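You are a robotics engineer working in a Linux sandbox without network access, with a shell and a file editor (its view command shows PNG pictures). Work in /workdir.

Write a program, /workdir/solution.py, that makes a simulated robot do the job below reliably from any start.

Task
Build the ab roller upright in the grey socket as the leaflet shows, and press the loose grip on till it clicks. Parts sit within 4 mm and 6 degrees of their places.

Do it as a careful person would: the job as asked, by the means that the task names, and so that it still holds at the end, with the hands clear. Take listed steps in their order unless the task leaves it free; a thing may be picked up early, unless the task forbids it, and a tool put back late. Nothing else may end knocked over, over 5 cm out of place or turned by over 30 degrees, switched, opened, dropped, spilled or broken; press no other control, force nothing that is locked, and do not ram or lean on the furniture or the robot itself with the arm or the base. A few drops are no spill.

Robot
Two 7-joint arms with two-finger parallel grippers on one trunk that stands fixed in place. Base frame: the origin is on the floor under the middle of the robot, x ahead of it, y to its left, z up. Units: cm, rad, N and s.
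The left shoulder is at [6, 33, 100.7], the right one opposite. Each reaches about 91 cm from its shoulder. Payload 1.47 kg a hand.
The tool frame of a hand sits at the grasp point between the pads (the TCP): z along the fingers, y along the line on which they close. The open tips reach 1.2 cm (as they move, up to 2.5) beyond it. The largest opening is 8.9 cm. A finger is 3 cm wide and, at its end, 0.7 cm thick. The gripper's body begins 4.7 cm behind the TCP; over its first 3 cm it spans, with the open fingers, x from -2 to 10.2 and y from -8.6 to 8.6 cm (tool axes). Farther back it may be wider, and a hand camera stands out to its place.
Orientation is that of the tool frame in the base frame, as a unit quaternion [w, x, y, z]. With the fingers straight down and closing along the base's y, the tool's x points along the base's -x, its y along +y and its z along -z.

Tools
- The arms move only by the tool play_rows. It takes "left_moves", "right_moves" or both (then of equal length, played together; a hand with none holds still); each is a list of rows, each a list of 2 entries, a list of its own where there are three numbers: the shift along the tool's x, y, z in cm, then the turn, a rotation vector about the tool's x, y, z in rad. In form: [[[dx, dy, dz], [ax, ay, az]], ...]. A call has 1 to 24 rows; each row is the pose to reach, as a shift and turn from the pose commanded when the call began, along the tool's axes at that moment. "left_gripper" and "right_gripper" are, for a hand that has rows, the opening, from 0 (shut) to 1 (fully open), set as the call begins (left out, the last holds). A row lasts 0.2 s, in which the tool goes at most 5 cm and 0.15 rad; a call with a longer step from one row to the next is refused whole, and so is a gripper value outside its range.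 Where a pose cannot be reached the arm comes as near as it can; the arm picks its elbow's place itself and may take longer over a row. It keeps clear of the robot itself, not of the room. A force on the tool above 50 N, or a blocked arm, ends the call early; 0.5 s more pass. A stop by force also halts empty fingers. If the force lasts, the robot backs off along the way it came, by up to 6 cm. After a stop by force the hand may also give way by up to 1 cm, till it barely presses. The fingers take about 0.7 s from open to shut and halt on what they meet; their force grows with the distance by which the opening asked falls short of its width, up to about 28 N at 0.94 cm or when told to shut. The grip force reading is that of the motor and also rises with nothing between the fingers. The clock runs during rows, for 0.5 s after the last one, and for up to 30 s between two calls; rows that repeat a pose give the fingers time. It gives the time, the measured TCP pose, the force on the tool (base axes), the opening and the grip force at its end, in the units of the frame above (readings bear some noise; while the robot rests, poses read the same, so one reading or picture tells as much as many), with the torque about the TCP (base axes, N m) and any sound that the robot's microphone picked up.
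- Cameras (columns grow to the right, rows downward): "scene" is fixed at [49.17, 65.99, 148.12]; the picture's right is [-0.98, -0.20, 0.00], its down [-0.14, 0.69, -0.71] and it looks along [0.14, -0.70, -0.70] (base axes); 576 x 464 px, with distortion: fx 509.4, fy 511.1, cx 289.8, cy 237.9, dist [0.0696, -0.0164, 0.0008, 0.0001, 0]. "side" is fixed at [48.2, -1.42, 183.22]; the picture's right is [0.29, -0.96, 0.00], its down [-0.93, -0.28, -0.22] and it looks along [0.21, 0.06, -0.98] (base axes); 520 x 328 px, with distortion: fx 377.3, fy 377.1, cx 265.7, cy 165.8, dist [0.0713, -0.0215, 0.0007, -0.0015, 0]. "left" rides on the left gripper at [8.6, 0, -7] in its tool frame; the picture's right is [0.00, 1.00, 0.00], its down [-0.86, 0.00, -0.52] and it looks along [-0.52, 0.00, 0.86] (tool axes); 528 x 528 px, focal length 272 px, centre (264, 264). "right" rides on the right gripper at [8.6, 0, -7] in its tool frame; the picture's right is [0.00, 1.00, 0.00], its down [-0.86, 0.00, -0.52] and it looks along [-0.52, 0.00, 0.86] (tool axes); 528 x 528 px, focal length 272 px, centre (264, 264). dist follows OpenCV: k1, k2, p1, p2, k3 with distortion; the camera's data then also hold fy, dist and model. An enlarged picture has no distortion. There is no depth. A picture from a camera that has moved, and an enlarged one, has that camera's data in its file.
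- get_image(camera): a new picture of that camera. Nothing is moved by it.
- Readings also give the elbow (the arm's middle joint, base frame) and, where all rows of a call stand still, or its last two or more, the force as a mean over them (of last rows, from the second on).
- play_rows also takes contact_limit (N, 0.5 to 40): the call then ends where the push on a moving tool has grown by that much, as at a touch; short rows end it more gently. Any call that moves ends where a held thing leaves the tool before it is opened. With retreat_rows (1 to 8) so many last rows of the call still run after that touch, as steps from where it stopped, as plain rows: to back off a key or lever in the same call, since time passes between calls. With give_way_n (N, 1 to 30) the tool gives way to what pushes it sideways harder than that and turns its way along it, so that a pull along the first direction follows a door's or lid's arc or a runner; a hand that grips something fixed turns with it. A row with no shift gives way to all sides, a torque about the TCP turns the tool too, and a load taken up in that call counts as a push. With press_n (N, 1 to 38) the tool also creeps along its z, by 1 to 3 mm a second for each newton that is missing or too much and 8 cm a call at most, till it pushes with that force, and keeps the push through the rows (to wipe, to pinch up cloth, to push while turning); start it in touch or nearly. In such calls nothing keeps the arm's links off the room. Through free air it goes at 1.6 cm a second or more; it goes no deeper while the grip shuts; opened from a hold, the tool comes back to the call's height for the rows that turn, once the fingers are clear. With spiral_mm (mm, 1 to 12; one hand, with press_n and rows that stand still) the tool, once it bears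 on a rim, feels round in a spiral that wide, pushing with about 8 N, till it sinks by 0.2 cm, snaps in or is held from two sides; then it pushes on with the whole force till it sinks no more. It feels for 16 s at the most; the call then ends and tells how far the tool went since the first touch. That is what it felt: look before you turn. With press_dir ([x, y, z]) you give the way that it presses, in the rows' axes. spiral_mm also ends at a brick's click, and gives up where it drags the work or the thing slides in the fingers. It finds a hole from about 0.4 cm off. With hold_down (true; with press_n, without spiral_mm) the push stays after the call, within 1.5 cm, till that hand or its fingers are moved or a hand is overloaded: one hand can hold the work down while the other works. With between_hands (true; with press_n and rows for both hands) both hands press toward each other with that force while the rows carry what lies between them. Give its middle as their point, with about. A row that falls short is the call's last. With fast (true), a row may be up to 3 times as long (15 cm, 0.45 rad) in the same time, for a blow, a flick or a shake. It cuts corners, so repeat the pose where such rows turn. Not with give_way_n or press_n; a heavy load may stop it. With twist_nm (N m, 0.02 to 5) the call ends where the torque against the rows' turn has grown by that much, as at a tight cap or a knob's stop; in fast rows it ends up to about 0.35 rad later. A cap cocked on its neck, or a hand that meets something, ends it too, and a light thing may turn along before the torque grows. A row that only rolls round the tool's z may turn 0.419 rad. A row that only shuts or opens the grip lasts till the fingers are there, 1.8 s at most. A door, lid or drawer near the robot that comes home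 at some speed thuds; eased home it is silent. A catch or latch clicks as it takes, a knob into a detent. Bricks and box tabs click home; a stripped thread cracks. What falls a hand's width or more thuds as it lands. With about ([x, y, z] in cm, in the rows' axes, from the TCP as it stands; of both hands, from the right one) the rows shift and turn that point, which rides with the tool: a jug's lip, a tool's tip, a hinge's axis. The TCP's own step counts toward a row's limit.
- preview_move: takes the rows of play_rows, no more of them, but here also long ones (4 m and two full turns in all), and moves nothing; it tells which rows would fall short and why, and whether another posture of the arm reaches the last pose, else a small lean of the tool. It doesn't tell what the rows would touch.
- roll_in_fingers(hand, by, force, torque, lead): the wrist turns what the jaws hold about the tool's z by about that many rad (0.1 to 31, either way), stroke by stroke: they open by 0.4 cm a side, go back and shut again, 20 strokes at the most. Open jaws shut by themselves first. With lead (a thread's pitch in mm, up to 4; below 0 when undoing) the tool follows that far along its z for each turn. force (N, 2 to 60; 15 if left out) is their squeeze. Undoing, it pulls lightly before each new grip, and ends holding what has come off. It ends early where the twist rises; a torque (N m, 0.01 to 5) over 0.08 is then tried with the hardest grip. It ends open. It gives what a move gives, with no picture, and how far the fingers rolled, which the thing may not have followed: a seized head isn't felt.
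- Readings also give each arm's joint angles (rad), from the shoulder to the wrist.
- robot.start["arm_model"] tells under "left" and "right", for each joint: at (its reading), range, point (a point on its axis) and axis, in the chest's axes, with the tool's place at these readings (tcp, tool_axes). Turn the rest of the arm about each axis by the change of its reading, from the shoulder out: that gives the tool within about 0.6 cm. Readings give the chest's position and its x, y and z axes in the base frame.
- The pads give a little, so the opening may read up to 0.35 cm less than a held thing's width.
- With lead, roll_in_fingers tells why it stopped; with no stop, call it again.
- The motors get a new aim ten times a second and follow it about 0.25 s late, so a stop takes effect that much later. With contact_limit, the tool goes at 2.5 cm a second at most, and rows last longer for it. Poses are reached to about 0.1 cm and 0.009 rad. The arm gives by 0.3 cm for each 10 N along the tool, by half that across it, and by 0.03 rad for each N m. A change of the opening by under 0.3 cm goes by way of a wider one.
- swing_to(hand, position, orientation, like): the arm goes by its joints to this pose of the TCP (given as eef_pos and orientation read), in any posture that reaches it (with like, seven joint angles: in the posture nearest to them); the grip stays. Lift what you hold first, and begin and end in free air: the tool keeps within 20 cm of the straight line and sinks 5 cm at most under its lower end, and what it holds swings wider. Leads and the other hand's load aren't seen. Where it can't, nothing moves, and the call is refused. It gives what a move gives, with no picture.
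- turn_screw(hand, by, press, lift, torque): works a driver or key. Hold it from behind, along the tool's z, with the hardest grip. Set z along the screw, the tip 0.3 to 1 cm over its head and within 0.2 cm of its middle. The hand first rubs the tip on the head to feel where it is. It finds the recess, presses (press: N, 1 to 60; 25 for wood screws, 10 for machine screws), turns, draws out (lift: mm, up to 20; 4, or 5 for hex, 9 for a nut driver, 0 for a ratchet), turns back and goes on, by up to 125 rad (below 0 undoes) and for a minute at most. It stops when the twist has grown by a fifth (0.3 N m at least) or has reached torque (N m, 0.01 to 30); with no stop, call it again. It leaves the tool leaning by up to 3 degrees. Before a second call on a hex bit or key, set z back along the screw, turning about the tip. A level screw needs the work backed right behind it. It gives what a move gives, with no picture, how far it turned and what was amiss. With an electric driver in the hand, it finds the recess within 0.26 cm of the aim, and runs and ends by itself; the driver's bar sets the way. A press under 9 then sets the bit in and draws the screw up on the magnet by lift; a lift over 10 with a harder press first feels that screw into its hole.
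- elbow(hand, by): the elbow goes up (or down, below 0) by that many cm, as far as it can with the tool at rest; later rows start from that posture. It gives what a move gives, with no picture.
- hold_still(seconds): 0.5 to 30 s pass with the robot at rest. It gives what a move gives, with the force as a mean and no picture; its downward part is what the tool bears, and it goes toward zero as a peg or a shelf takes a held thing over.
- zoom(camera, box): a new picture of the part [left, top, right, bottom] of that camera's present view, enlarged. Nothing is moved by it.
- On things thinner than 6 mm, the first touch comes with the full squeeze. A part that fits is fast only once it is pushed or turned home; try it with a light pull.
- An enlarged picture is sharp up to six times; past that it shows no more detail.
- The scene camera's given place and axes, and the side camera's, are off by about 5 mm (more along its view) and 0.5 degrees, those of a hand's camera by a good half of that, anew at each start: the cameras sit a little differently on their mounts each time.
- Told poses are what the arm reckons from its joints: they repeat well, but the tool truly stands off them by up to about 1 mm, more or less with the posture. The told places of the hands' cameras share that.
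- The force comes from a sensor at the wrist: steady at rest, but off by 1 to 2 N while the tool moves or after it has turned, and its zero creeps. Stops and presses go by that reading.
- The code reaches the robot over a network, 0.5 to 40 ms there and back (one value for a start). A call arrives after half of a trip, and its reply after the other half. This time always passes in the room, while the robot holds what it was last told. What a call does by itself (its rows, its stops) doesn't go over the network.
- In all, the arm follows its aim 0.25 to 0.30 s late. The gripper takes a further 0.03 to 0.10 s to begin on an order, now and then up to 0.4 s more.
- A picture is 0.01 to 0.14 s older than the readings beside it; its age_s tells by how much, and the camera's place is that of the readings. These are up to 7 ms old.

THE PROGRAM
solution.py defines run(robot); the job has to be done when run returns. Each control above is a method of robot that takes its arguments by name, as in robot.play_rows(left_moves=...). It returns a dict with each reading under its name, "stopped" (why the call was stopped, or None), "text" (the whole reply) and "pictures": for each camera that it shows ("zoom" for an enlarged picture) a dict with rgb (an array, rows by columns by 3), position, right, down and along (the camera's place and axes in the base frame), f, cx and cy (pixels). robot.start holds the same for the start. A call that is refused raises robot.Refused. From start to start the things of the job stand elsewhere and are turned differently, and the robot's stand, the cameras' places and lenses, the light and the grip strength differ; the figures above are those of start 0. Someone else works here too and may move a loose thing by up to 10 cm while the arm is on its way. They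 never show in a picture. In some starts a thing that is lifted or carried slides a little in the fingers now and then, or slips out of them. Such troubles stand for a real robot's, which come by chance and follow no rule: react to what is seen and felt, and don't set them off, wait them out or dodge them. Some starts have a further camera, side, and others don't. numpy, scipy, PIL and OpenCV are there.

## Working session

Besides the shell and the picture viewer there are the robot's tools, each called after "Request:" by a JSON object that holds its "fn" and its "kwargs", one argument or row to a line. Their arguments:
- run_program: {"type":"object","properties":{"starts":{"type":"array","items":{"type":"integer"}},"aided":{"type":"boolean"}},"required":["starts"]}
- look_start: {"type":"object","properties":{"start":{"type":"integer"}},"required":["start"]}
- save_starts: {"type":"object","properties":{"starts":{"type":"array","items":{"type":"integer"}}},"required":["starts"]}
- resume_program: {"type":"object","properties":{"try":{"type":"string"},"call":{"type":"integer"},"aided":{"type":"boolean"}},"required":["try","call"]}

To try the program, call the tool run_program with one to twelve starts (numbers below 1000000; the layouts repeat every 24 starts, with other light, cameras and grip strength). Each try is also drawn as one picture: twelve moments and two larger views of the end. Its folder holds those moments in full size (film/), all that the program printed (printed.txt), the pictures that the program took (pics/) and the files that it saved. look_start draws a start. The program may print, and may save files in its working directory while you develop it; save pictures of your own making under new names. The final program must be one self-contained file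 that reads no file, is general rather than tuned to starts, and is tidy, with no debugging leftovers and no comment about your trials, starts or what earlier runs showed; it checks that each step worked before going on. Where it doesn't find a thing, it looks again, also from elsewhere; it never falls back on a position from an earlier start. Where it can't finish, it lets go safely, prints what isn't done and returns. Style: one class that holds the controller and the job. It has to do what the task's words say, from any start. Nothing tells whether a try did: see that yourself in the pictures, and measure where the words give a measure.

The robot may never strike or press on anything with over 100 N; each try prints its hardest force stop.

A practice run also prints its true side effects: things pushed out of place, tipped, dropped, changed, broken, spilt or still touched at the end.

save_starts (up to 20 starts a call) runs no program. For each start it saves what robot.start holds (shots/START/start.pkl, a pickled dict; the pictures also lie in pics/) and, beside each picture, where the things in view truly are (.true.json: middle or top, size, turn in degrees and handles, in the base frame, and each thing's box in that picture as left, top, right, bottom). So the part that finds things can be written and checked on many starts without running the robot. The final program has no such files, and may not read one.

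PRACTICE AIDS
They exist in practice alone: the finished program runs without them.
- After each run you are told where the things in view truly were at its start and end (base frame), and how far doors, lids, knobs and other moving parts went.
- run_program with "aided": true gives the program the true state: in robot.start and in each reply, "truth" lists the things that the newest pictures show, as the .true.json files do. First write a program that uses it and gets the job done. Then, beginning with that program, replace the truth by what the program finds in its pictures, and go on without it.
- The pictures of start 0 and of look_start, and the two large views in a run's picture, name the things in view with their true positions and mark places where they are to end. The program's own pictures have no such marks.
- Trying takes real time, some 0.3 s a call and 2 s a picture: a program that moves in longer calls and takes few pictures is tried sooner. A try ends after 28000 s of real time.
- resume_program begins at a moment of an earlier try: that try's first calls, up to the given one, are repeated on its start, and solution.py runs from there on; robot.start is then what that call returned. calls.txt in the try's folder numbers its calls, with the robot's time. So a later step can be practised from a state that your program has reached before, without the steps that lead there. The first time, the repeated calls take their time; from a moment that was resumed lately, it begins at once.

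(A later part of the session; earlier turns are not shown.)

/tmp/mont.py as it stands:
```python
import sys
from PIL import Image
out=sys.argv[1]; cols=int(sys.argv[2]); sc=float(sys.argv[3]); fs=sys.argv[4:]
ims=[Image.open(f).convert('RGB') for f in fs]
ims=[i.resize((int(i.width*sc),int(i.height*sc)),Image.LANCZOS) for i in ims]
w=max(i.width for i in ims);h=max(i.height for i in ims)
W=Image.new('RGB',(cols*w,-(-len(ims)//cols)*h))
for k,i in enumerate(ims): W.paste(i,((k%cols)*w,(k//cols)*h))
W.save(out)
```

View /tmp/a.png

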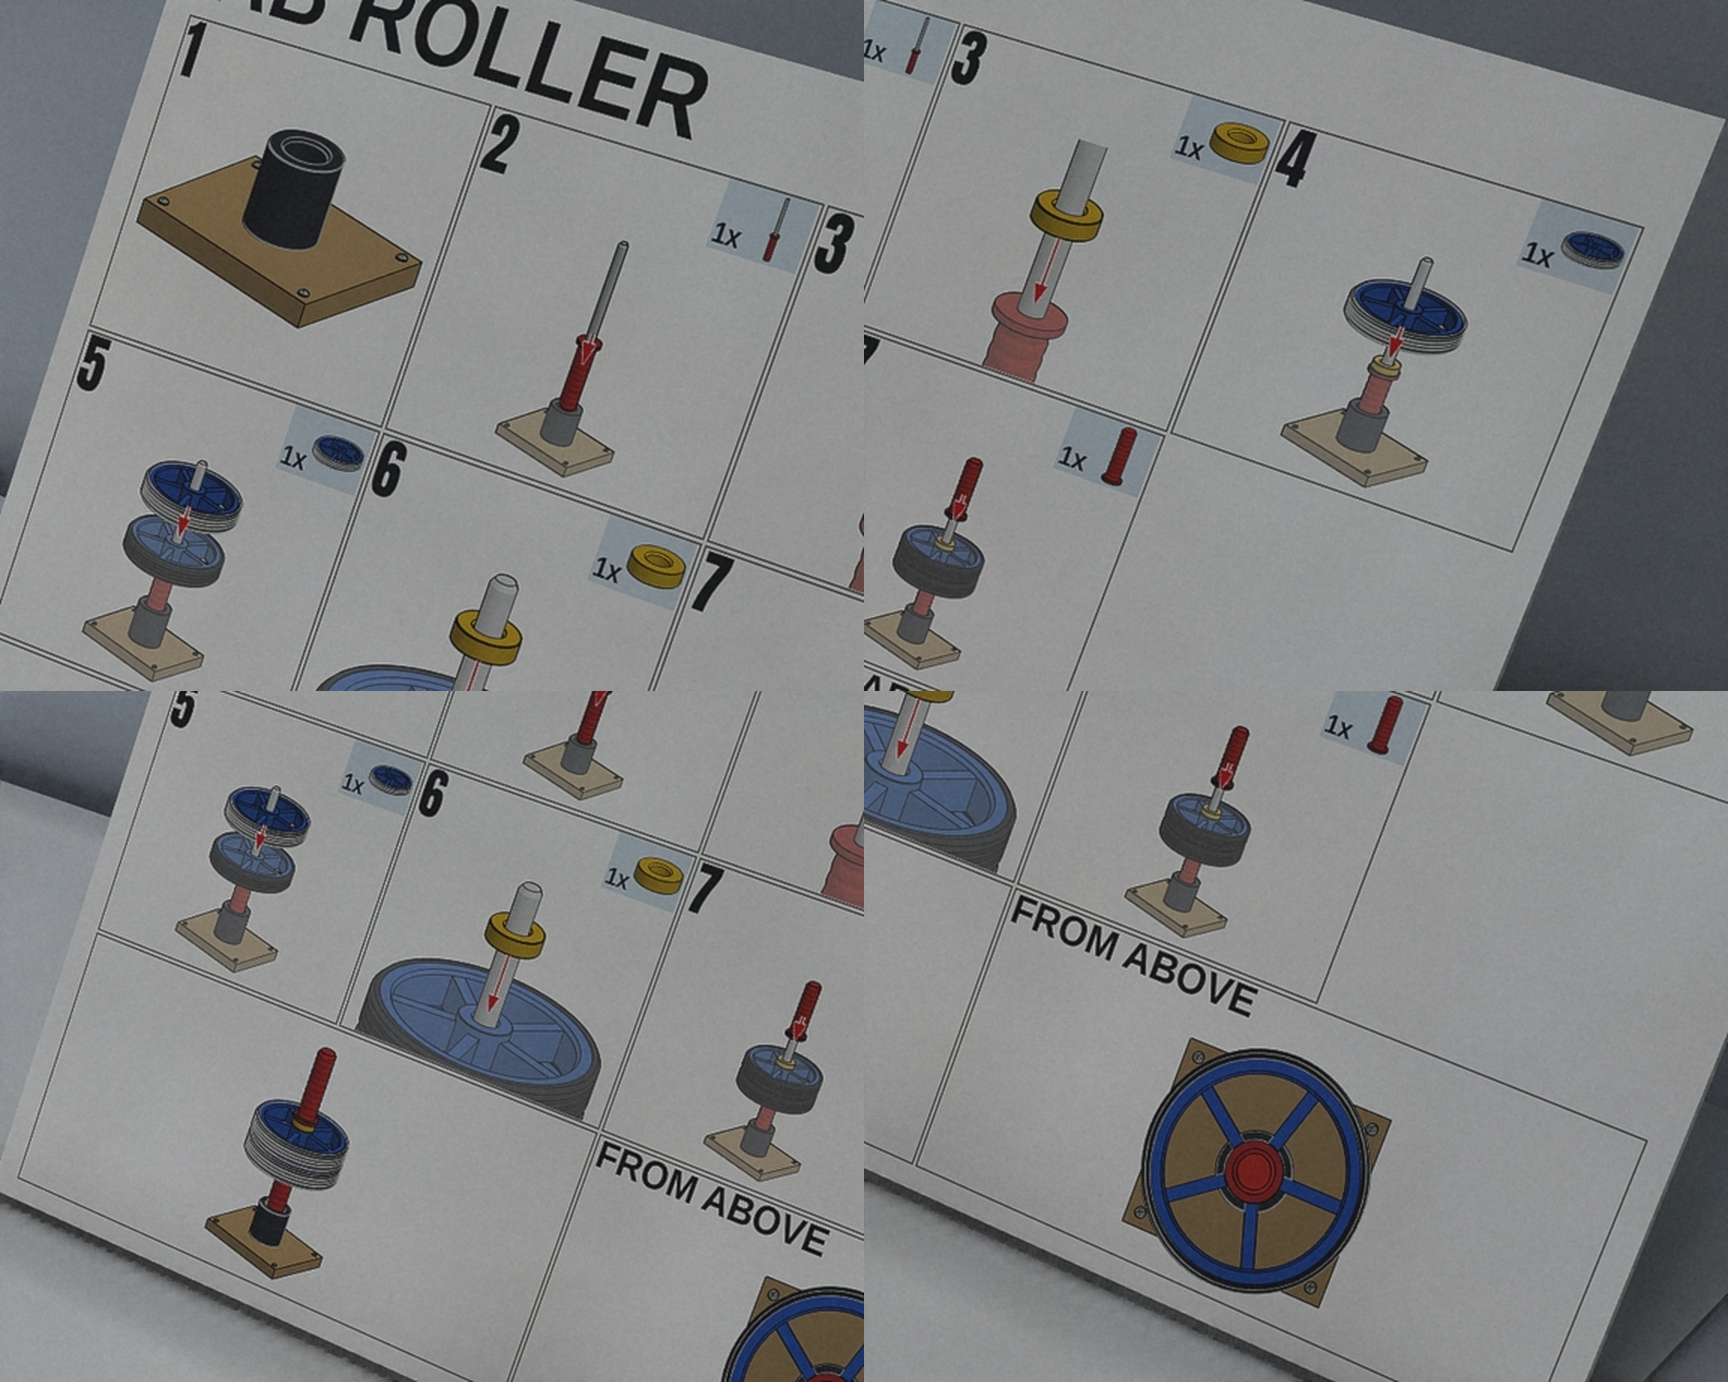

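View /tmp/b.png

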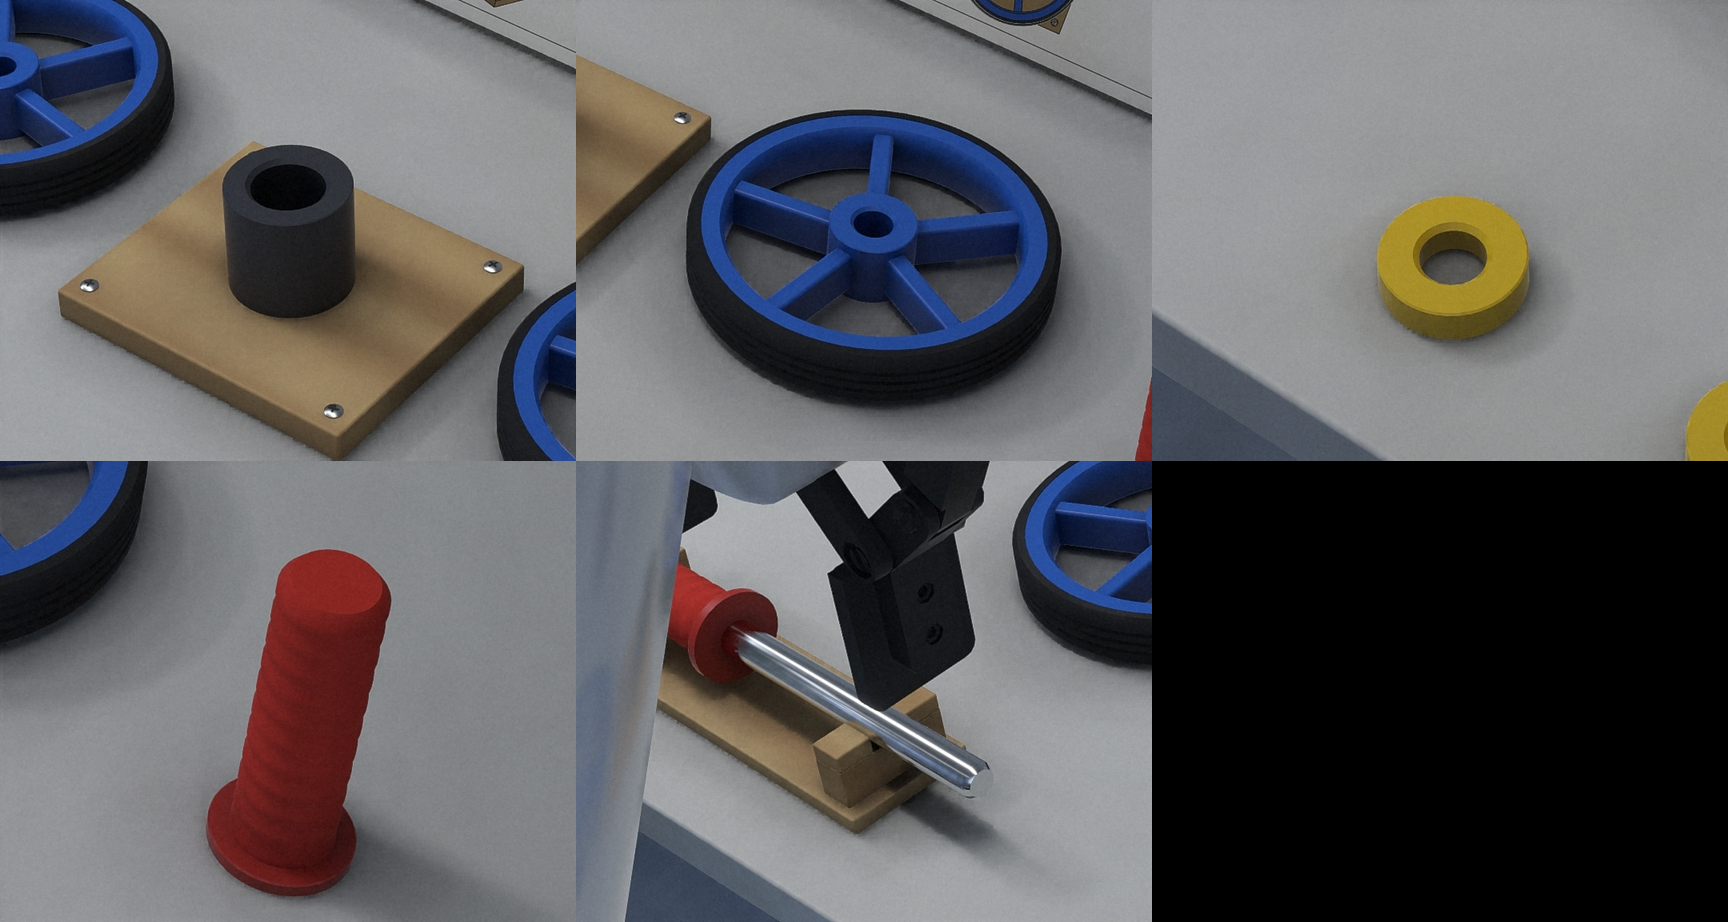

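```bash
cd /workdir; cat > /tmp/c.py <<'E'
import pickle, numpy as np
from PIL import Image
np.set_printoptions(precision=3,suppress=True,linewidth=200)
W=Image.new('RGB',(4*528,3*250))
for s in range(12):
    d=pickle.load(open(f'shots/{s}/start.pkl','rb'))
    for h in ['left','right']:
        p=d['pictures'][h]; m=d['arm_model'][h]; R=np.array(m['tool_axes']).T
        print(s,h,R.T@(p['position']-d[h+'_eef_pos']),R.T@p['right'],R.T@p['along'],p['f'],p['cx'],p['cy'],p['rgb'].shape[:2],p.get('dist'))
    print('     ',[(c,d['pictures'][c]['rgb'].shape[:2],d['pictures'][c]['f'],d['pictures'][c].get('model'),d['pictures'][c]['position']) for c in ['scene','side']])
    W.paste(Image.fromarray(d['pictures']['left']['rgb'][278:]),((s%4)*528,(s//4)*250))
W.save('/tmp/a.png')
print({(pickle.load(open(f'shots/{s}/start.pkl','rb'))['pictures'][c].get('model')) for s in range(40) for c in ['scene','side']})
E
python /tmp/c.py; python -c "import cv2,scipy,numpy;print(cv2.__version__,scipy.__version__,numpy.__version__)"; python -c "import matplotlib"
```

```text
0 left [ 8.573 -0.087 -7.147] [ 0.002  1.    -0.001] [-0.517  0.002  0.856] 272.1 264.0 264.0 (528, 528) None
0 right [ 8.606 -0.057 -7.033] [ 0.002  1.    -0.001] [-0.517  0.001  0.856] 272.1 264.0 264.0 (528, 528) None
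      [('scene', (464, 576), 509.4, 'radial', array([ 49.17,  65.99, 148.12])), ('side', (328, 520), 377.3, 'radial', array([ 48.2 ,  -1.42, 183.22]))]
1 left [ 8.644 -0.07  -7.123] [ 0.     1.    -0.002] [-0.518  0.002  0.855] 272.1 264.0 264.0 (528, 528) None
1 right [ 8.68  -0.029 -7.03 ] [ 0.     1.    -0.002] [-0.518  0.002  0.855] 272.1 264.0 264.0 (528, 528) None
      [('scene', (464, 576), 621.8, 'radial', array([ 27.67,  75.13, 189.63])), ('side', (328, 520), 295.9, 'radial', array([ 35.18, -27.81, 181.24]))]
2 left [ 8.553 -0.02  -7.137] [ 0.  1. -0.] [-0.516  0.     0.856] 272.1 264.0 264.0 (528, 528) None
2 right [ 8.599 -0.016 -7.032] [ 0.  1. -0.] [-0.516  0.     0.857] 272.1 264.0 264.0 (528, 528) None
      [('scene', (464, 576), 583.1, 'radial', array([ 18.4 , -59.45, 150.63])), ('side', (328, 520), 409.5, 'radial', array([ 42.53,  17.74, 181.09]))]
3 left [ 8.719 -0.039 -7.172] [0.001 1.    0.001] [-0.517 -0.     0.856] 272.1 264.0 264.0 (528, 528) None
3 right [ 8.69  -0.011 -7.003] [0.001 1.    0.001] [-0.517 -0.     0.856] 272.1 264.0 264.0 (528, 528) None
      [('scene', (464, 576), 519.7, 'radial', array([ 28.8 ,  64.44, 142.4 ])), ('side', (328, 520), 310.8, 'radial', array([ 48.74, -10.19, 184.85]))]
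4 left [ 8.572 -0.01  -7.097] [-0.  1. -0.] [-0.518 -0.     0.856] 272.1 264.0 264.0 (528, 528) None
4 right [ 8.606 -0.031 -7.015] [ 0.  1. -0.] [-0.518  0.     0.856] 272.1 264.0 264.0 (528, 528) None
      [('scene', (464, 576), 492.4, 'radial', array([ 45.28, -54.71, 165.62])), ('side', (328, 520), 437.4, 'radial', array([ 32.65,  27.16, 208.66]))]
5 left [ 8.584 -0.076 -7.178] [-0.001  1.    -0.   ] [-0.516  0.     0.856] 272.1 264.0 264.0 (528, 528) None
5 right [ 8.613 -0.032 -7.009] [-0.  1. -0.] [-0.516 -0.     0.856] 272.1 264.0 264.0 (528, 528) None
      [('scene', (464, 576), 465.8, 'radial', array([ 41.23, -56.86, 172.28])), ('side', (328, 520), 437.4, 'radial', array([ 21.92,  13.41, 216.97]))]
6 left [ 8.557 -0.023 -7.112] [ 0.001  1.    -0.001] [-0.518  0.001  0.856] 272.1 264.0 264.0 (528, 528) None
6 right [ 8.606 -0.024 -7.013] [ 0.001  1.    -0.001] [-0.517  0.001  0.856] 272.1 264.0 264.0 (528, 528) None
      [('scene', (464, 576), 621.8, 'radial', array([ 35.32,  62.23, 183.55])), ('side', (328, 520), 437.4, 'radial', array([ 29.22,  -5.93, 200.9 ]))]
7 left [ 8.688  0.054 -7.093] [ 0.     1.    -0.001] [-0.516  0.001  0.857] 272.1 264.0 264.0 (528, 528) None
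7 right [ 8.627  0.045 -6.983] [ 0.     1.    -0.001] [-0.515  0.001  0.857] 272.1 264.0 264.0 (528, 528) None
      [('scene', (464, 576), 512.3, 'radial', array([ 38.19,  58.7 , 152.02])), ('side', (328, 520), 432.1, 'radial', array([ 45.53,  -3.76, 183.24]))]
8 left [ 8.571  0.108 -7.128] [ 0.  1. -0.] [-0.517  0.     0.856] 272.1 264.0 264.0 (528, 528) None
8 right [ 8.601  0.05  -7.011] [ 0.  1. -0.] [-0.517  0.     0.856] 272.1 264.0 264.0 (528, 528) None
      [('scene', (464, 576), 621.8, 'radial', array([ 45.29,  80.93, 183.81])), ('side', (328, 520), 316.8, 'radial', array([ 46.07,  12.21, 182.04]))]
9 left [ 8.649 -0.065 -7.112] [0. 1. 0.] [-0.516  0.     0.857] 272.1 264.0 264.0 (528, 528) None
9 right [ 8.692 -0.02  -7.03 ] [0. 1. 0.] [-0.516  0.     0.857] 272.1 264.0 264.0 (528, 528) None
      [('scene', (464, 576), 585.5, 'radial', array([105.73,  58.72, 193.64])), ('side', (328, 520), 332.7, 'radial', array([ 42.95, -37.52, 181.29]))]
10 left [ 8.674 -0.074 -7.098] [-0.001  1.    -0.   ] [-0.517 -0.     0.856] 272.1 264.0 264.0 (528, 528) None
10 right [ 8.654 -0.028 -6.983] [-0.001  1.    -0.   ] [-0.518 -0.     0.855] 272.1 264.0 264.0 (528, 528) None
      [('scene', (464, 576), 435.0, 'radial', array([ 86.97,  49.82, 166.04])), ('side', (328, 520), 310.1, 'radial', array([ 50.74, -35.32, 183.28]))]
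11 left [ 8.614  0.083 -7.125] [-0.001  1.     0.001] [-0.518 -0.001  0.855] 272.1 264.0 264.0 (528, 528) None
11 right [ 8.634  0.049 -6.996] [-0.001  1.     0.001] [-0.518 -0.001  0.855] 272.1 264.0 264.0 (528, 528) None
      [('scene', (464, 576), 469.6, 'radial', array([ 49.85,  53.33, 160.96])), ('side', (328, 520), 325.0, 'radial', array([ 41.62, -28.37, 176.37]))]
{'radial'}
4.12.0 1.16.1 2.3.5Traceback (most recent call last):
  File "<string>", line 1, in <module>
    import matplotlib
ModuleNotFoundError: No module named 'matplotlib'
```

View /tmp/a.png

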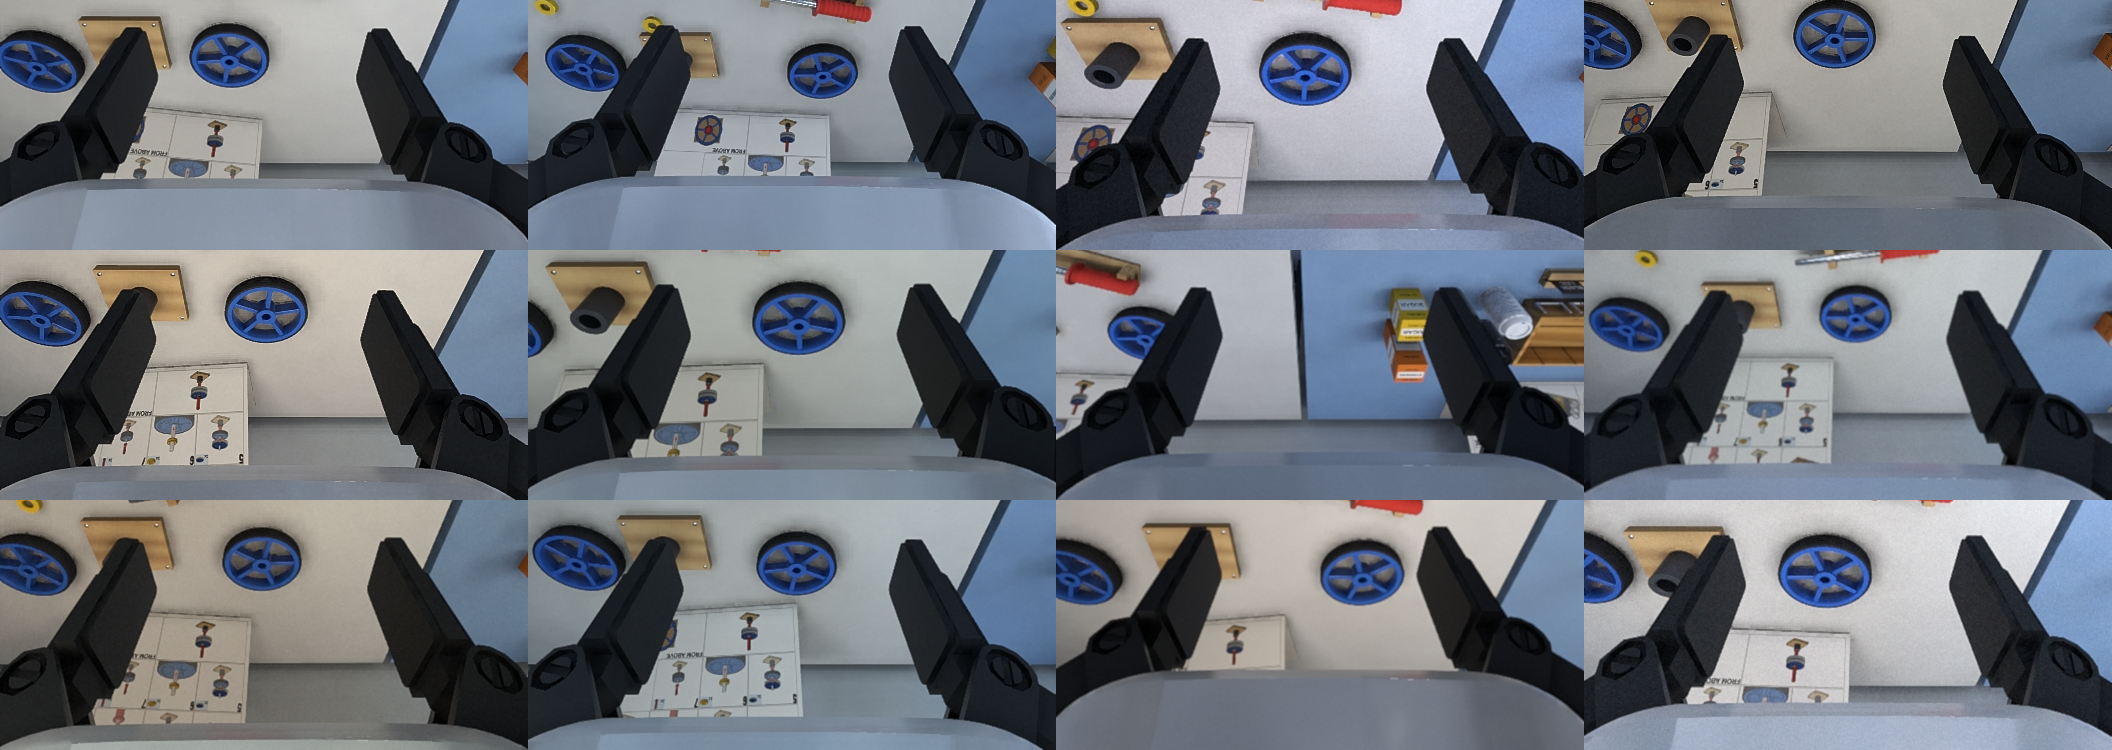

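```bash
mkdir -p /workdir/dev; cd /workdir/dev; cp /tmp/mont.py .; cat > lib0.py <<'E'
import numpy as np, pickle, cv2
from scipy.spatial.transform import Rotation as Rot
np.set_printoptions(precision=3,suppress=True,linewidth=200)
UP=np.array([0,0,1.])
def unit(v): v=np.asarray(v,float); return v/np.linalg.norm(v)
def rot(v): return cv2.Rodrigues(np.asarray(v,float))[0]
def logr(R): return Rot.from_matrix(R).as_rotvec()
def frame(az,tilt):
    "camera-up tool frame: fingers lean by tilt from straight down toward azimuth az"
    f=np.array([np.cos(az),np.sin(az),0]); z=f*np.sin(tilt)-UP*np.cos(tilt); x=f*np.cos(tilt)+UP*np.sin(tilt)
    return np.c_[x,np.cross(z,x),z]
def proj(p,X):
    d=np.array(X)-p['position']; z=d@p['along']
    return np.stack([p['cx']+p['f']*(d@p['right'])/z,p['cy']+p['f']*(d@p['down'])/z],-1)
def fk(m,chest,q):
    R=np.eye(3); t=np.array(chest,float); P=[];A=[]
    for i in range(7):
        a=unit(m['axis'][i]); p=np.array(m['point'][i])
        P.append(R@p+t); A.append(R@a)
        Ri=rot(a*(q[i]-m['at'][i])); t=t+R@(p-Ri@p); R=R@Ri
    return R@m['tcp']+t, R@np.array(m['tool_axes']).T, np.array(P), np.array(A)
def ik(m,chest,p,R,q0,qn=None):
    q=np.array(q0,float); lim=np.array(m['range'])
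    for it in range(120):
        x,Rx,P,A=fk(m,chest,q)
        e=np.r_[(p-x)/30,logr(R@Rx.T)]
        J=np.r_[np.cross(A,x-P).T/30,A.T]
        Ji=J.T@np.linalg.inv(J@J.T+1e-3*np.eye(6))
        dq=Ji@e
        if it<80:
            g=np.zeros(7); g[2]=-q[2]; g[4]=-q[4]
            dq+=(np.eye(7)-Ji@J)@g*0.3
        dq*=min(1,0.3/np.abs(dq).max())
        q=np.clip(q+dq,lim[:,0]+.05,lim[:,1]-.05)
    return q,np.linalg.norm(e)
class Dev:
    def __init__(s,robot):
        s.r=robot; s.last=robot.start; s.n=0
    def pose(s,h):
        w,x,y,z=s.last[h+'_orientation']
        return np.array(s.last[h+'_eef_pos']),Rot.from_quat([x,y,z,w]).as_matrix()
    def show(s,h,tag=''):
        l=s.last
        std=('t','stopped','text','pictures','truth')
        print(tag,'t',l['t'],l[h+'_eef_pos'],'F',l.get(h+'_mean force',l[h+'_ft_force']),'M',l[h+'_moment'],'w',l[h+'_grip_width'],l[h+'_gripper_force'],'q',np.round(l[h+'_joint angles'],2).tolist(),l['stopped'] or '',
              {k:v for k,v in l.items() if k not in std and not k.startswith(('left_','right_','chest')) and 'joints allow' not in k and k!='arm_model'} or '')
    def move(s,h,p=None,R=None,grip=None,step=4.,turn=0.13,hold=0,tag='',**kw):
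        p0,R0=s.pose(h)
        p=p0 if p is None else np.array(p,float); R=R0 if R is None else R
        while True:
            p0,R0=s.pose(h)
            d=R0.T@(p-p0); w=logr(R0.T@R)
            n=int(max(1,np.ceil(np.linalg.norm(d)/step),np.ceil(np.linalg.norm(w)/turn)))
            rows=[[(d*min(i,n)/n).tolist(),(w*min(i,n)/n).tolist()] for i in range(1,n+1+hold)][:24]
            a={h+'_moves':rows}
            if grip is not None: a[h+'_gripper']=min(1,grip/8.9)
            s.last=s.r.play_rows(**a,**kw)
            if n<=24 or s.last['stopped']: break
        s.show(h,tag)
        return s.last
    def roll(s,h,a):
        n=int(np.ceil(abs(a)/0.4))
        s.last=s.r.play_rows(**{h+'_moves':[[[0,0,0],[0,0,a*i/n]] for i in range(1,n+1)]}); s.show(h,'roll')
    def unwind(s,h):
        m=s.r.start['arm_model'][h]
        s.roll(h,-m['at'][6]*np.dot(m['axis'][6],m['tool_axes'][2]))
    def pic(s,cam,name,box=None):
        r=s.r.get_image(camera=cam) if box is None else s.r.zoom(camera=cam,box=[int(b) for b in box])
        p=dict(r['pictures'][cam if box is None else 'zoom']); p['truth']=r.get('truth')
        p['state']={k:v for k,v in s.last.items() if k not in('pictures',)}
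        pickle.dump(p,open(name+'.pkl','wb')); cv2.imwrite(name+'.png',p['rgb'][...,::-1])
        return p
    def zoom(s,cam,name,X,rad):
        p=s.r.start['pictures'][cam] if cam in('scene','side') else s.campose(cam)
        c=proj(p,X); r=rad*p['f']/((np.array(X)-p['position'])@p['along'])
        try: return s.pic(cam,name,[c[0]-r,c[1]-r,c[0]+r,c[1]+r])
        except s.r.Refused as e: print('refused',name,e)
    def campose(s,h):
        p,R=s.pose(h)
        return dict(position=p+R@[8.6,0,-7],right=R@[0,1,0],down=R@[-.856,0,-.517],along=R@[-.517,0,.856],f=272.1,cx=264,cy=264)
E
cat > e1.py <<'E'
def run(robot):
    d=Dev(robot)
    d.unwind('left'); d.unwind('right')
    d.move('left',[30,60,105],frame(0.8,0))
    sc=robot.start['pictures']['scene']
    P=np.array([58,-8,100.])
    v=unit(sc['position']-(P+[-8,0,4]))
    # side profile: tool y toward the camera
    z=unit(np.array([1,0.2,-.4])-v*np.dot([1,0.2,-.4],v)); y=-v
    R=np.c_[np.cross(y,z),y,z]
    d.move('right',P,R)
    for w in (8.9,3.8,0):
        d.move('right',grip=w,hold=3); d.zoom('scene',f'prof{w}',P+R@[2,0,-6],11)
    d.zoom('scene','profall',P+R@[0,0,-15],24)
    x=v; R=np.c_[x,np.cross(z,x),z]
    d.move('right',P,R)
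    for w in (8.9,5.5,3.8,1.7,0):
        d.move('right',grip=w,hold=3); d.zoom('scene',f'front{w}',P+R@[0,0,-6],11)
    d.zoom('scene','frontall',P+R@[0,0,-15],24)
    d.move('right',[55,-22,100],frame(.2,.5))
    d.move('right',[55,-22,90],frame(.2,1.13))
    d.pic('right','r65')
    d.move('right',[71,-6,104],frame(.4,1.13))
    d.pic('right','s65')
    d.move('right',[71,-6,88],frame(.4,1.13))
    d.pic('right','s65b'); d.pic('scene','s65s')
    d.move('right',[71,-6,104],frame(.9,1.13))
    d.move('right',[71,-6,104],frame(-.1,1.13))
    d.move('right',[55,-22,100],frame(.2,.5))
E
cat lib0.py e1.py > ../solution.py
```

```text
(no output)
```

Request:
{"fn": "run_program", "kwargs": {
  "starts": [0],
  "aided": true
}}

```text
start 0: the program ran to its end; ended at 43 s after 34 calls; force stops 0; side effects: none; picture: runs/004_start0/film.png
truly, at the start (base frame, cm): roller axle middle [55.4, 19.6, 77.5], turned 2.0 degrees; spacer ring middle [56.7, -18.0, 74.5], turned -51.0 degrees; roller wheel middle [73.7, 14.3, 75.5], turned -157.0 degrees; roller wheel middle [75.7, -24.6, 75.5], turned -41.0 degrees; spacer ring middle [54.3, -25.4, 74.5], turned -73.0 degrees; roller grip middle [54.2, -41.6, 79.2], turned -93.0 degrees; axle rest middle [55.4, 21.6, 75.7], turned -88.0 degrees
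truly, at the end (base frame, cm): roller axle middle [55.4, 19.6, 77.5], turned 2.0 degrees; spacer ring middle [56.7, -18.0, 74.5], turned -51.0 degrees; roller wheel middle [73.7, 14.3, 75.5], turned -157.0 degrees; roller wheel middle [75.7, -24.6, 75.5], turned -41.0 degrees; spacer ring middle [54.3, -25.4, 74.5], turned -73.0 degrees; roller grip middle [54.2, -41.6, 79.2], turned -93.0 degrees
 t 6.8 [29.96, 60.0, 105.0] F [2.3, -1.2, 2.7] M [0.33, 0.36, -0.07] w 8.89 0.1 q [-0.33, -0.45, -0.42, 2.19, -0.18, 1.37, 0.13]  
 t 10.0 [58.04, -8.07, 100.03] F [0.1, -1.0, 1.0] M [0.05, 0.07, 0.11] w 8.89 0.2 q [-1.34, -0.58, 1.74, 2.52, -0.04, -0.65, 1.22]  
 t 11.4 [58.02, -8.01, 100.02] F [0.01, 0.14, 0.66] M [0.0, 0.07, 0.01] w 8.89 0.0 q [-1.34, -0.58, 1.74, 2.52, -0.04, -0.65, 1.22]  
 t 13.2 [58.02, -8.01, 100.02] F [-0.1, 0.07, 0.79] M [0.0, 0.06, -0.01] w 3.82 0.2 q [-1.34, -0.58, 1.74, 2.52, -0.04, -0.65, 1.22]  
 t 14.9 [58.02, -8.01, 100.02] F [-0.14, 0.14, 0.77] M [-0.01, 0.06, -0.03] w 0.0 20.6 q [-1.34, -0.58, 1.74, 2.52, -0.04, -0.65, 1.22]  
refused profall -41 is not a number from 0 to 464
 t 18.1 [57.98, -8.01, 100.02] F [0.4, 0.2, -0.1] M [0.01, -0.02, 0.01] w 0.0 21.5 q [-1.34, -1.03, 1.47, 2.45, -0.6, -0.78, 0.43]  
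 t 20.1 [57.97, -7.98, 100.02] F [0.06, 0.11, -0.29] M [0.0, -0.05, -0.02] w 8.89 0.1 q [-1.34, -1.03, 1.47, 2.45, -0.6, -0.78, 0.43]  
 t 21.9 [57.96, -8.0, 100.02] F [-0.17, -0.01, -0.25] M [0.03, -0.06, 0.03] w 5.47 0.1 q [-1.34, -1.03, 1.47, 2.45, -0.6, -0.78, 0.43]  
 t 23.5 [57.96, -8.0, 100.02] F [-0.1, -0.03, -0.31] M [0.03, -0.06, 0.01] w 3.82 0.1 q [-1.34, -1.03, 1.47, 2.45, -0.6, -0.78, 0.43]  
 t 25.1 [57.96, -8.0, 100.03] F [-0.13, -0.08, -0.44] M [0.03, -0.11, 0.01] w 1.69 0.0 q [-1.34, -1.03, 1.47, 2.45, -0.6, -0.78, 0.43]  
 t 26.7 [57.96, -8.0, 100.03] F [-0.11, -0.15, -0.5] M [0.03, -0.1, 0.05] w 0.0 22.4 q [-1.34, -1.03, 1.47, 2.45, -0.6, -0.78, 0.43]  
refused frontall -41 is not a number from 0 to 464
 t 29.3 [55.08, -22.04, 99.95] F [0.0, -0.1, 0.3] M [0.04, -0.02, 0.01] w 0.0 22.3 q [0.08, -0.22, 0.14, 2.37, 0.05, 0.48, -0.02]  
 t 30.8 [54.94, -22.03, 90.08] F [-0.3, 0.3, 0.8] M [-0.02, 0.05, -0.03] w 0.0 22.9 q [0.06, 0.3, 0.2, 2.75, 0.08, -1.03, -0.08]  
 t 33.6 [71.03, -6.16, 103.92] F [-0.1, 0.3, 0.5] M [-0.01, 0.03, -0.04] w 0.0 22.5 q [0.24, 0.36, 0.22, 2.0, 0.21, -0.36, -0.24]  
 t 35.0 [71.02, -6.05, 88.02] F [-0.2, -0.3, 0.4] M [0.03, 0.03, 0.06] w 0.0 22.3 q [0.2, 0.74, 0.26, 1.98, 0.11, -0.7, -0.24]  
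 t 37.4 [71.01, -5.76, 103.97] F [0.1, 0.0, 0.5] M [-0.02, 0.0, 0.01] w 0.0 22.6 q [-0.76, 0.97, 1.31, 1.82, -0.82, 0.1, -0.2]  
 t 40.3 [71.02, -6.07, 104.07] F [-0.4, -0.2, 0.1] M [0.04, -0.04, 0.04] w 0.0 22.9 q [1.55, 0.97, -1.3, 1.83, 0.88, 0.07, 0.15]  
 t 42.9 [54.99, -21.96, 99.96] F [0.1, 0.2, 0.3] M [0.01, -0.01, 0.0] w 0.0 22.4 q [2.22, 0.45, -2.07, 2.32, 0.71, 0.63, -0.48]
```

```bash
cd /workdir; cat > /tmp/g.py <<'E'
import sys; sys.path.insert(0,'dev')
from lib0 import *
R0='runs/004_start0/'
ims=[]
for n,ax in [('prof3.8',0),('prof8.9',0),('front8.9',1),('front5.5',1),('front3.8',1),('front1.7',1)]:
    p=pickle.load(open(R0+n+'.pkl','rb')); s=p['state']; w,x,y,z=s['right_orientation']; R=Rot.from_quat([x,y,z,w]).as_matrix(); P=np.array(s['right_eef_pos'])
    k=28; a,b=np.meshgrid(np.arange(-11*k,13*k)/k,np.arange(-19*k,5*k)/k)
    X=P+a[...,None]*R[:,ax]+b[...,None]*R[:,2]
    uv=proj(p,X).astype(np.float32)-.5
    im=cv2.remap(p['rgb'],uv[...,0],uv[...,1],cv2.INTER_LINEAR); im=(255*(im/255.)**.7).astype(np.uint8)
    for i in range(-10,13,2):
        cv2.putText(im,str(i),((i+11)*k,12),0,.4,(255,255,0))
        for j in range(-18,5,2):
            cv2.circle(im,((i+11)*k,(j+19)*k),2 if i*j==0 else 1,(255,0,0),-1); cv2.putText(im,str(j),(0,(j+19)*k),0,.4,(255,255,0))
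    ims.append(im)
cv2.imwrite('/tmp/a.png',np.vstack([np.hstack(ims[:3]),np.hstack(ims[3:])])[...,::-1])
E
python /tmp/g.py; python dev/mont.py /tmp/b.png 3 1 runs/004_start0/{r65,s65,s65s}.png
```

```text
(no output)
```

View /tmp/a.png

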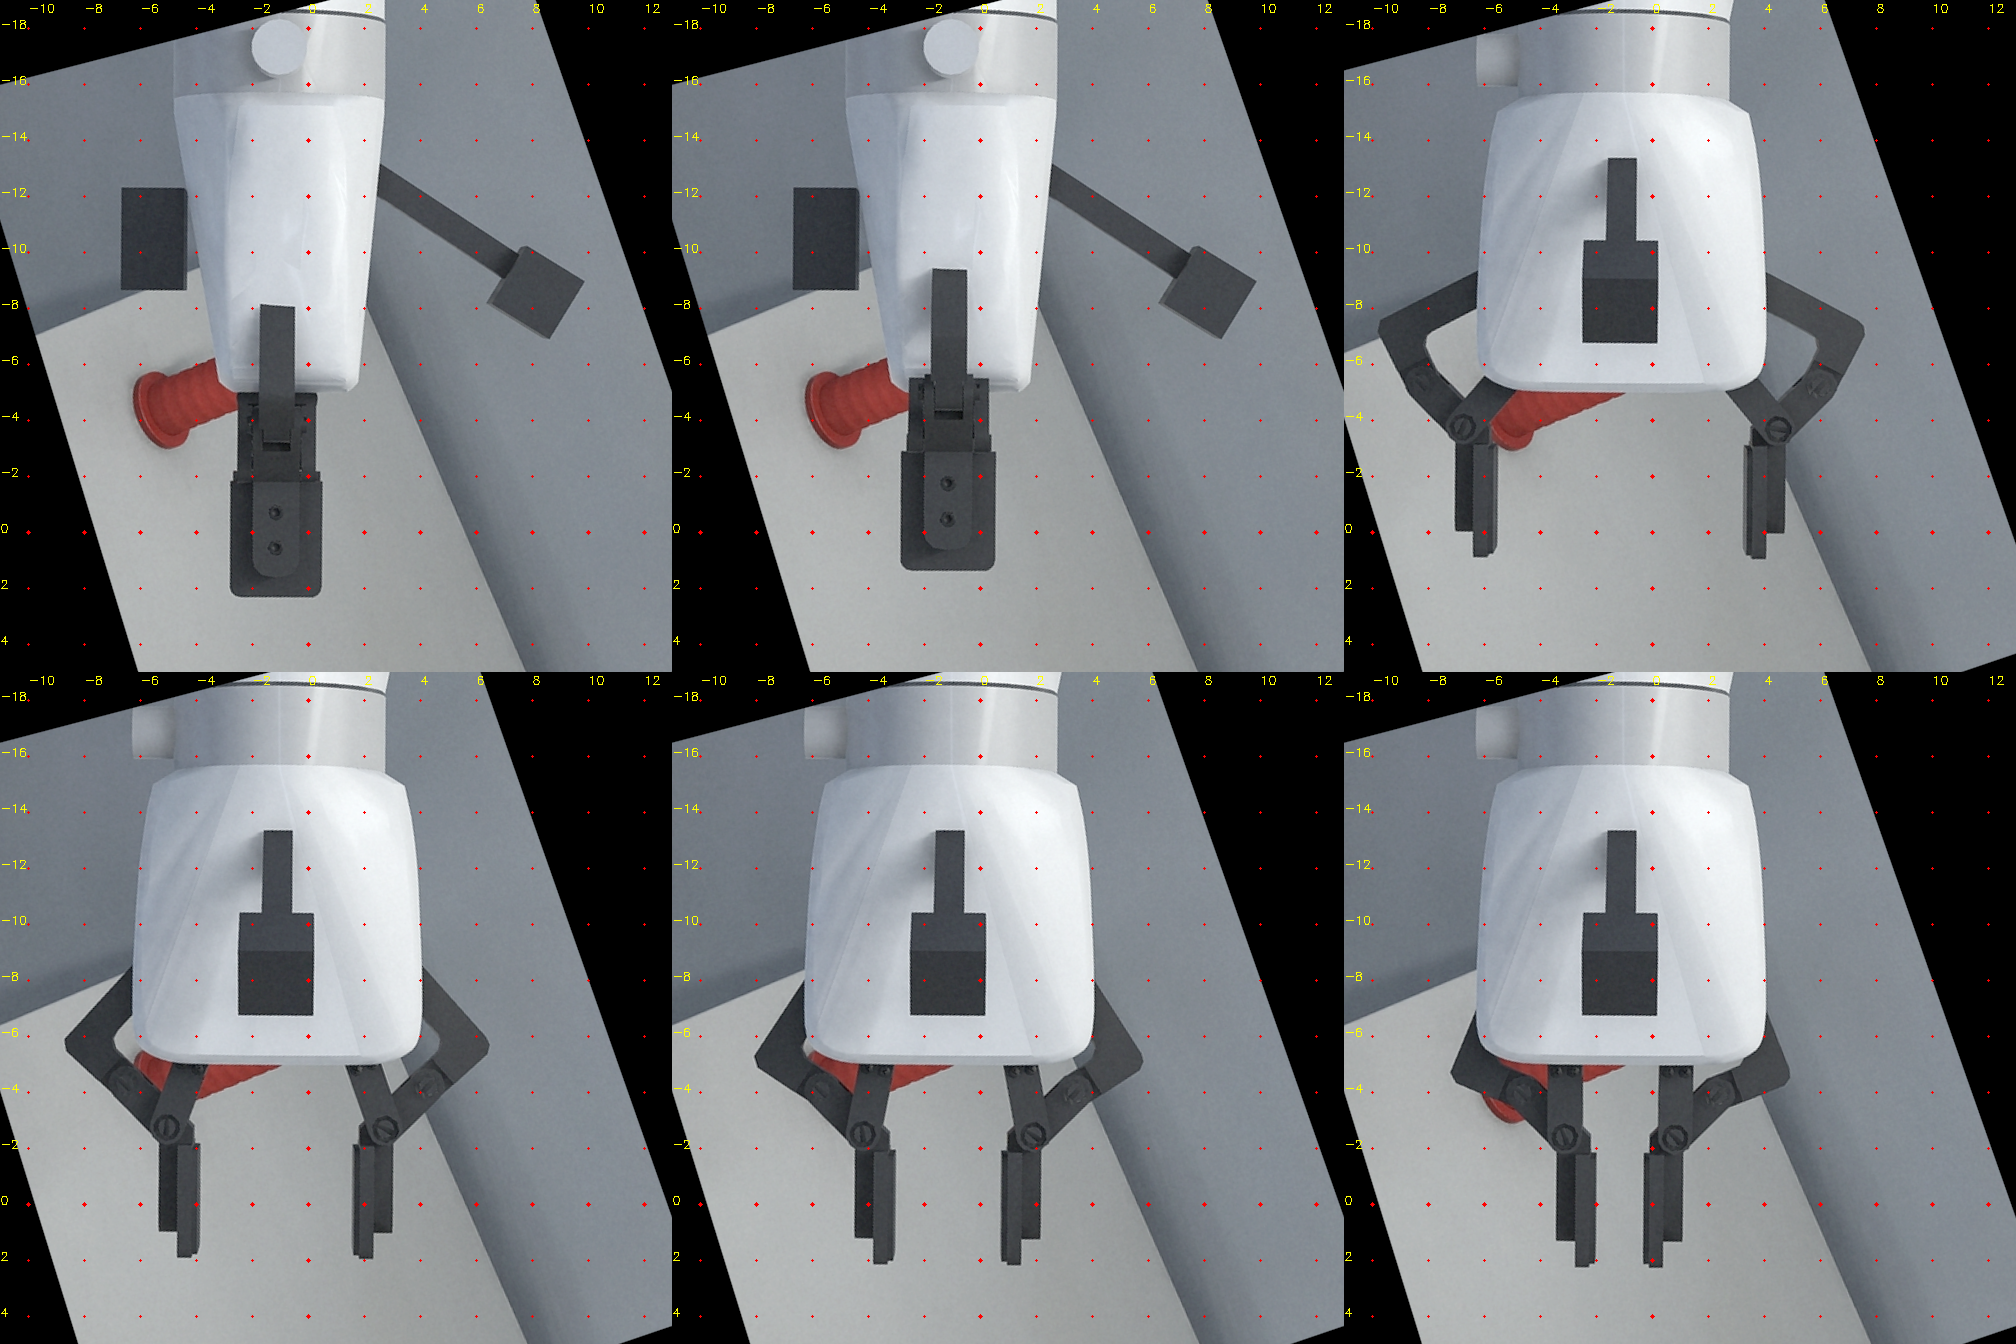

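View /tmp/b.png

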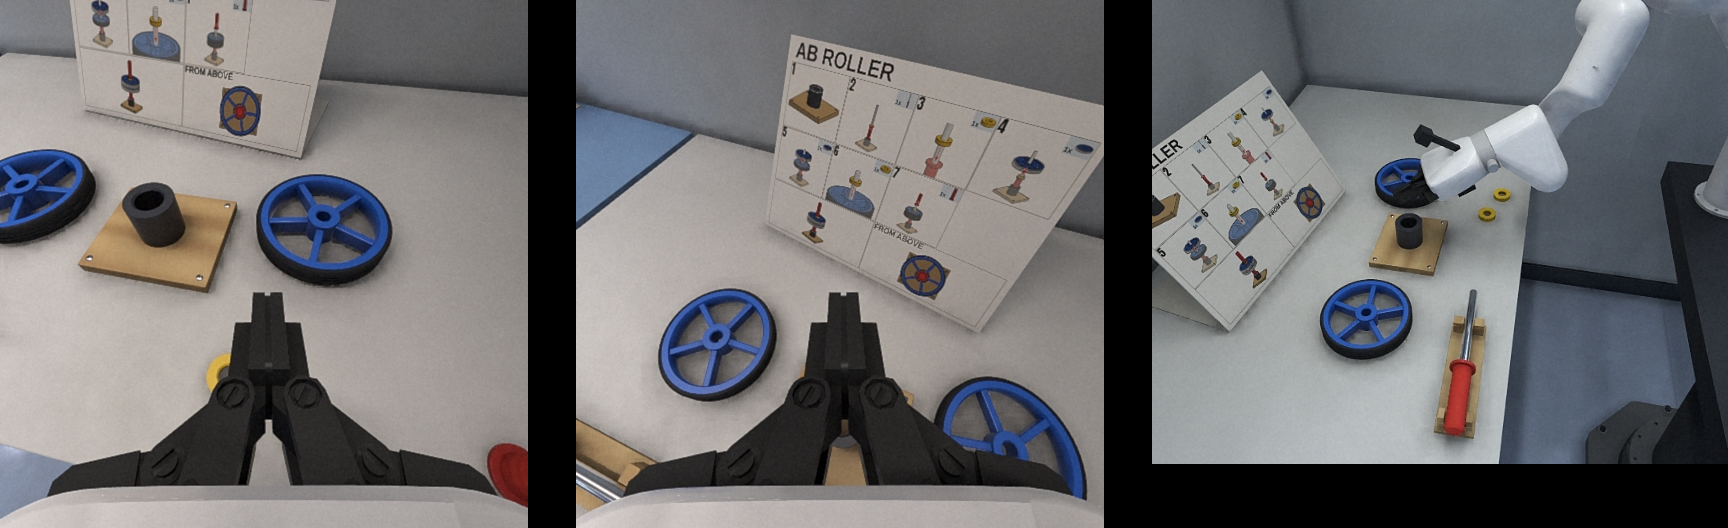

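```bash
cd /workdir/dev
cat > e2.py <<'E'
def run(robot):
    d=Dev(robot)
    d.unwind('left'); d.unwind('right')
    T={}
    for t in robot.start['truth']: T.setdefault(t['name'],[]).append(t)
    def view(h,X,az,el,dist):
        R=frame(az,el+0.543); al=R@[-.517,0,.856]
        p=np.array(X)-al*dist-R@[8.6,0,-7]
        m=robot.start['arm_model'][h]
        q,e=ik(m,robot.start['chest position'],p,R,[0,0,0,2,0,.5,0])
        print('ik',q,e)
        d.last=robot.swing_to(hand=h,position=p.tolist(),orientation=np.roll(Rot.from_matrix(R).as_quat(),1).tolist(),like=q.tolist()); d.show(h,'swing')
    A=np.array(T['roller axle'][0]['centre'])
    view('left',A,0,0,30); d.pic('left','axle0'); 
    d.zoom('left','axle1',A+[0,8,0],6.5); d.zoom('left','axle2',A+[0,-10,0],5)
    d.move('left',[45,35,110],frame(0,.6))
    S=[71.5,-7,80.5]
    view('right',S,0.38,0.1,22); d.pic('right','sock0'); d.zoom('right','sock1',S,4.5)
    d.pic('right','fingerL',[60,280,200,420]);d.pic('right','fingerR',[328,280,468,420])
    view('right',S,0.38,0.8,26); d.pic('right','sock2'); d.zoom('right','sock3',np.array(S)-[0,0,3],8)
    W=T['roller wheel'][1]['centre']
    view('right',W,0.1,0.8,30); d.zoom('right','wheel1',W,9.5)
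    view('right',W,0.1,0.05,28); d.zoom('right','wheel0',W,9.5); d.zoom('right','wheel2',W,4)
    X=T['spacer ring'][0]['centre']
    view('right',X,0.25,0.0,20); d.zoom('right','ring0',X,3.2)
    view('right',X,0.25,0.6,20); d.zoom('right','ring1',X,3.2)
    d.move('right',[50,-25,100])
    X=T['roller grip'][0]['centre']
    view('right',X,-0.15,0.5,32);
    view('right',X,-0.15,0.95,20); d.zoom('right','grip0',X,7)
    d.move('right',[42,-40,100])
E
cat lib0.py e2.py > ../solution.py
```

```text
(no output)
```

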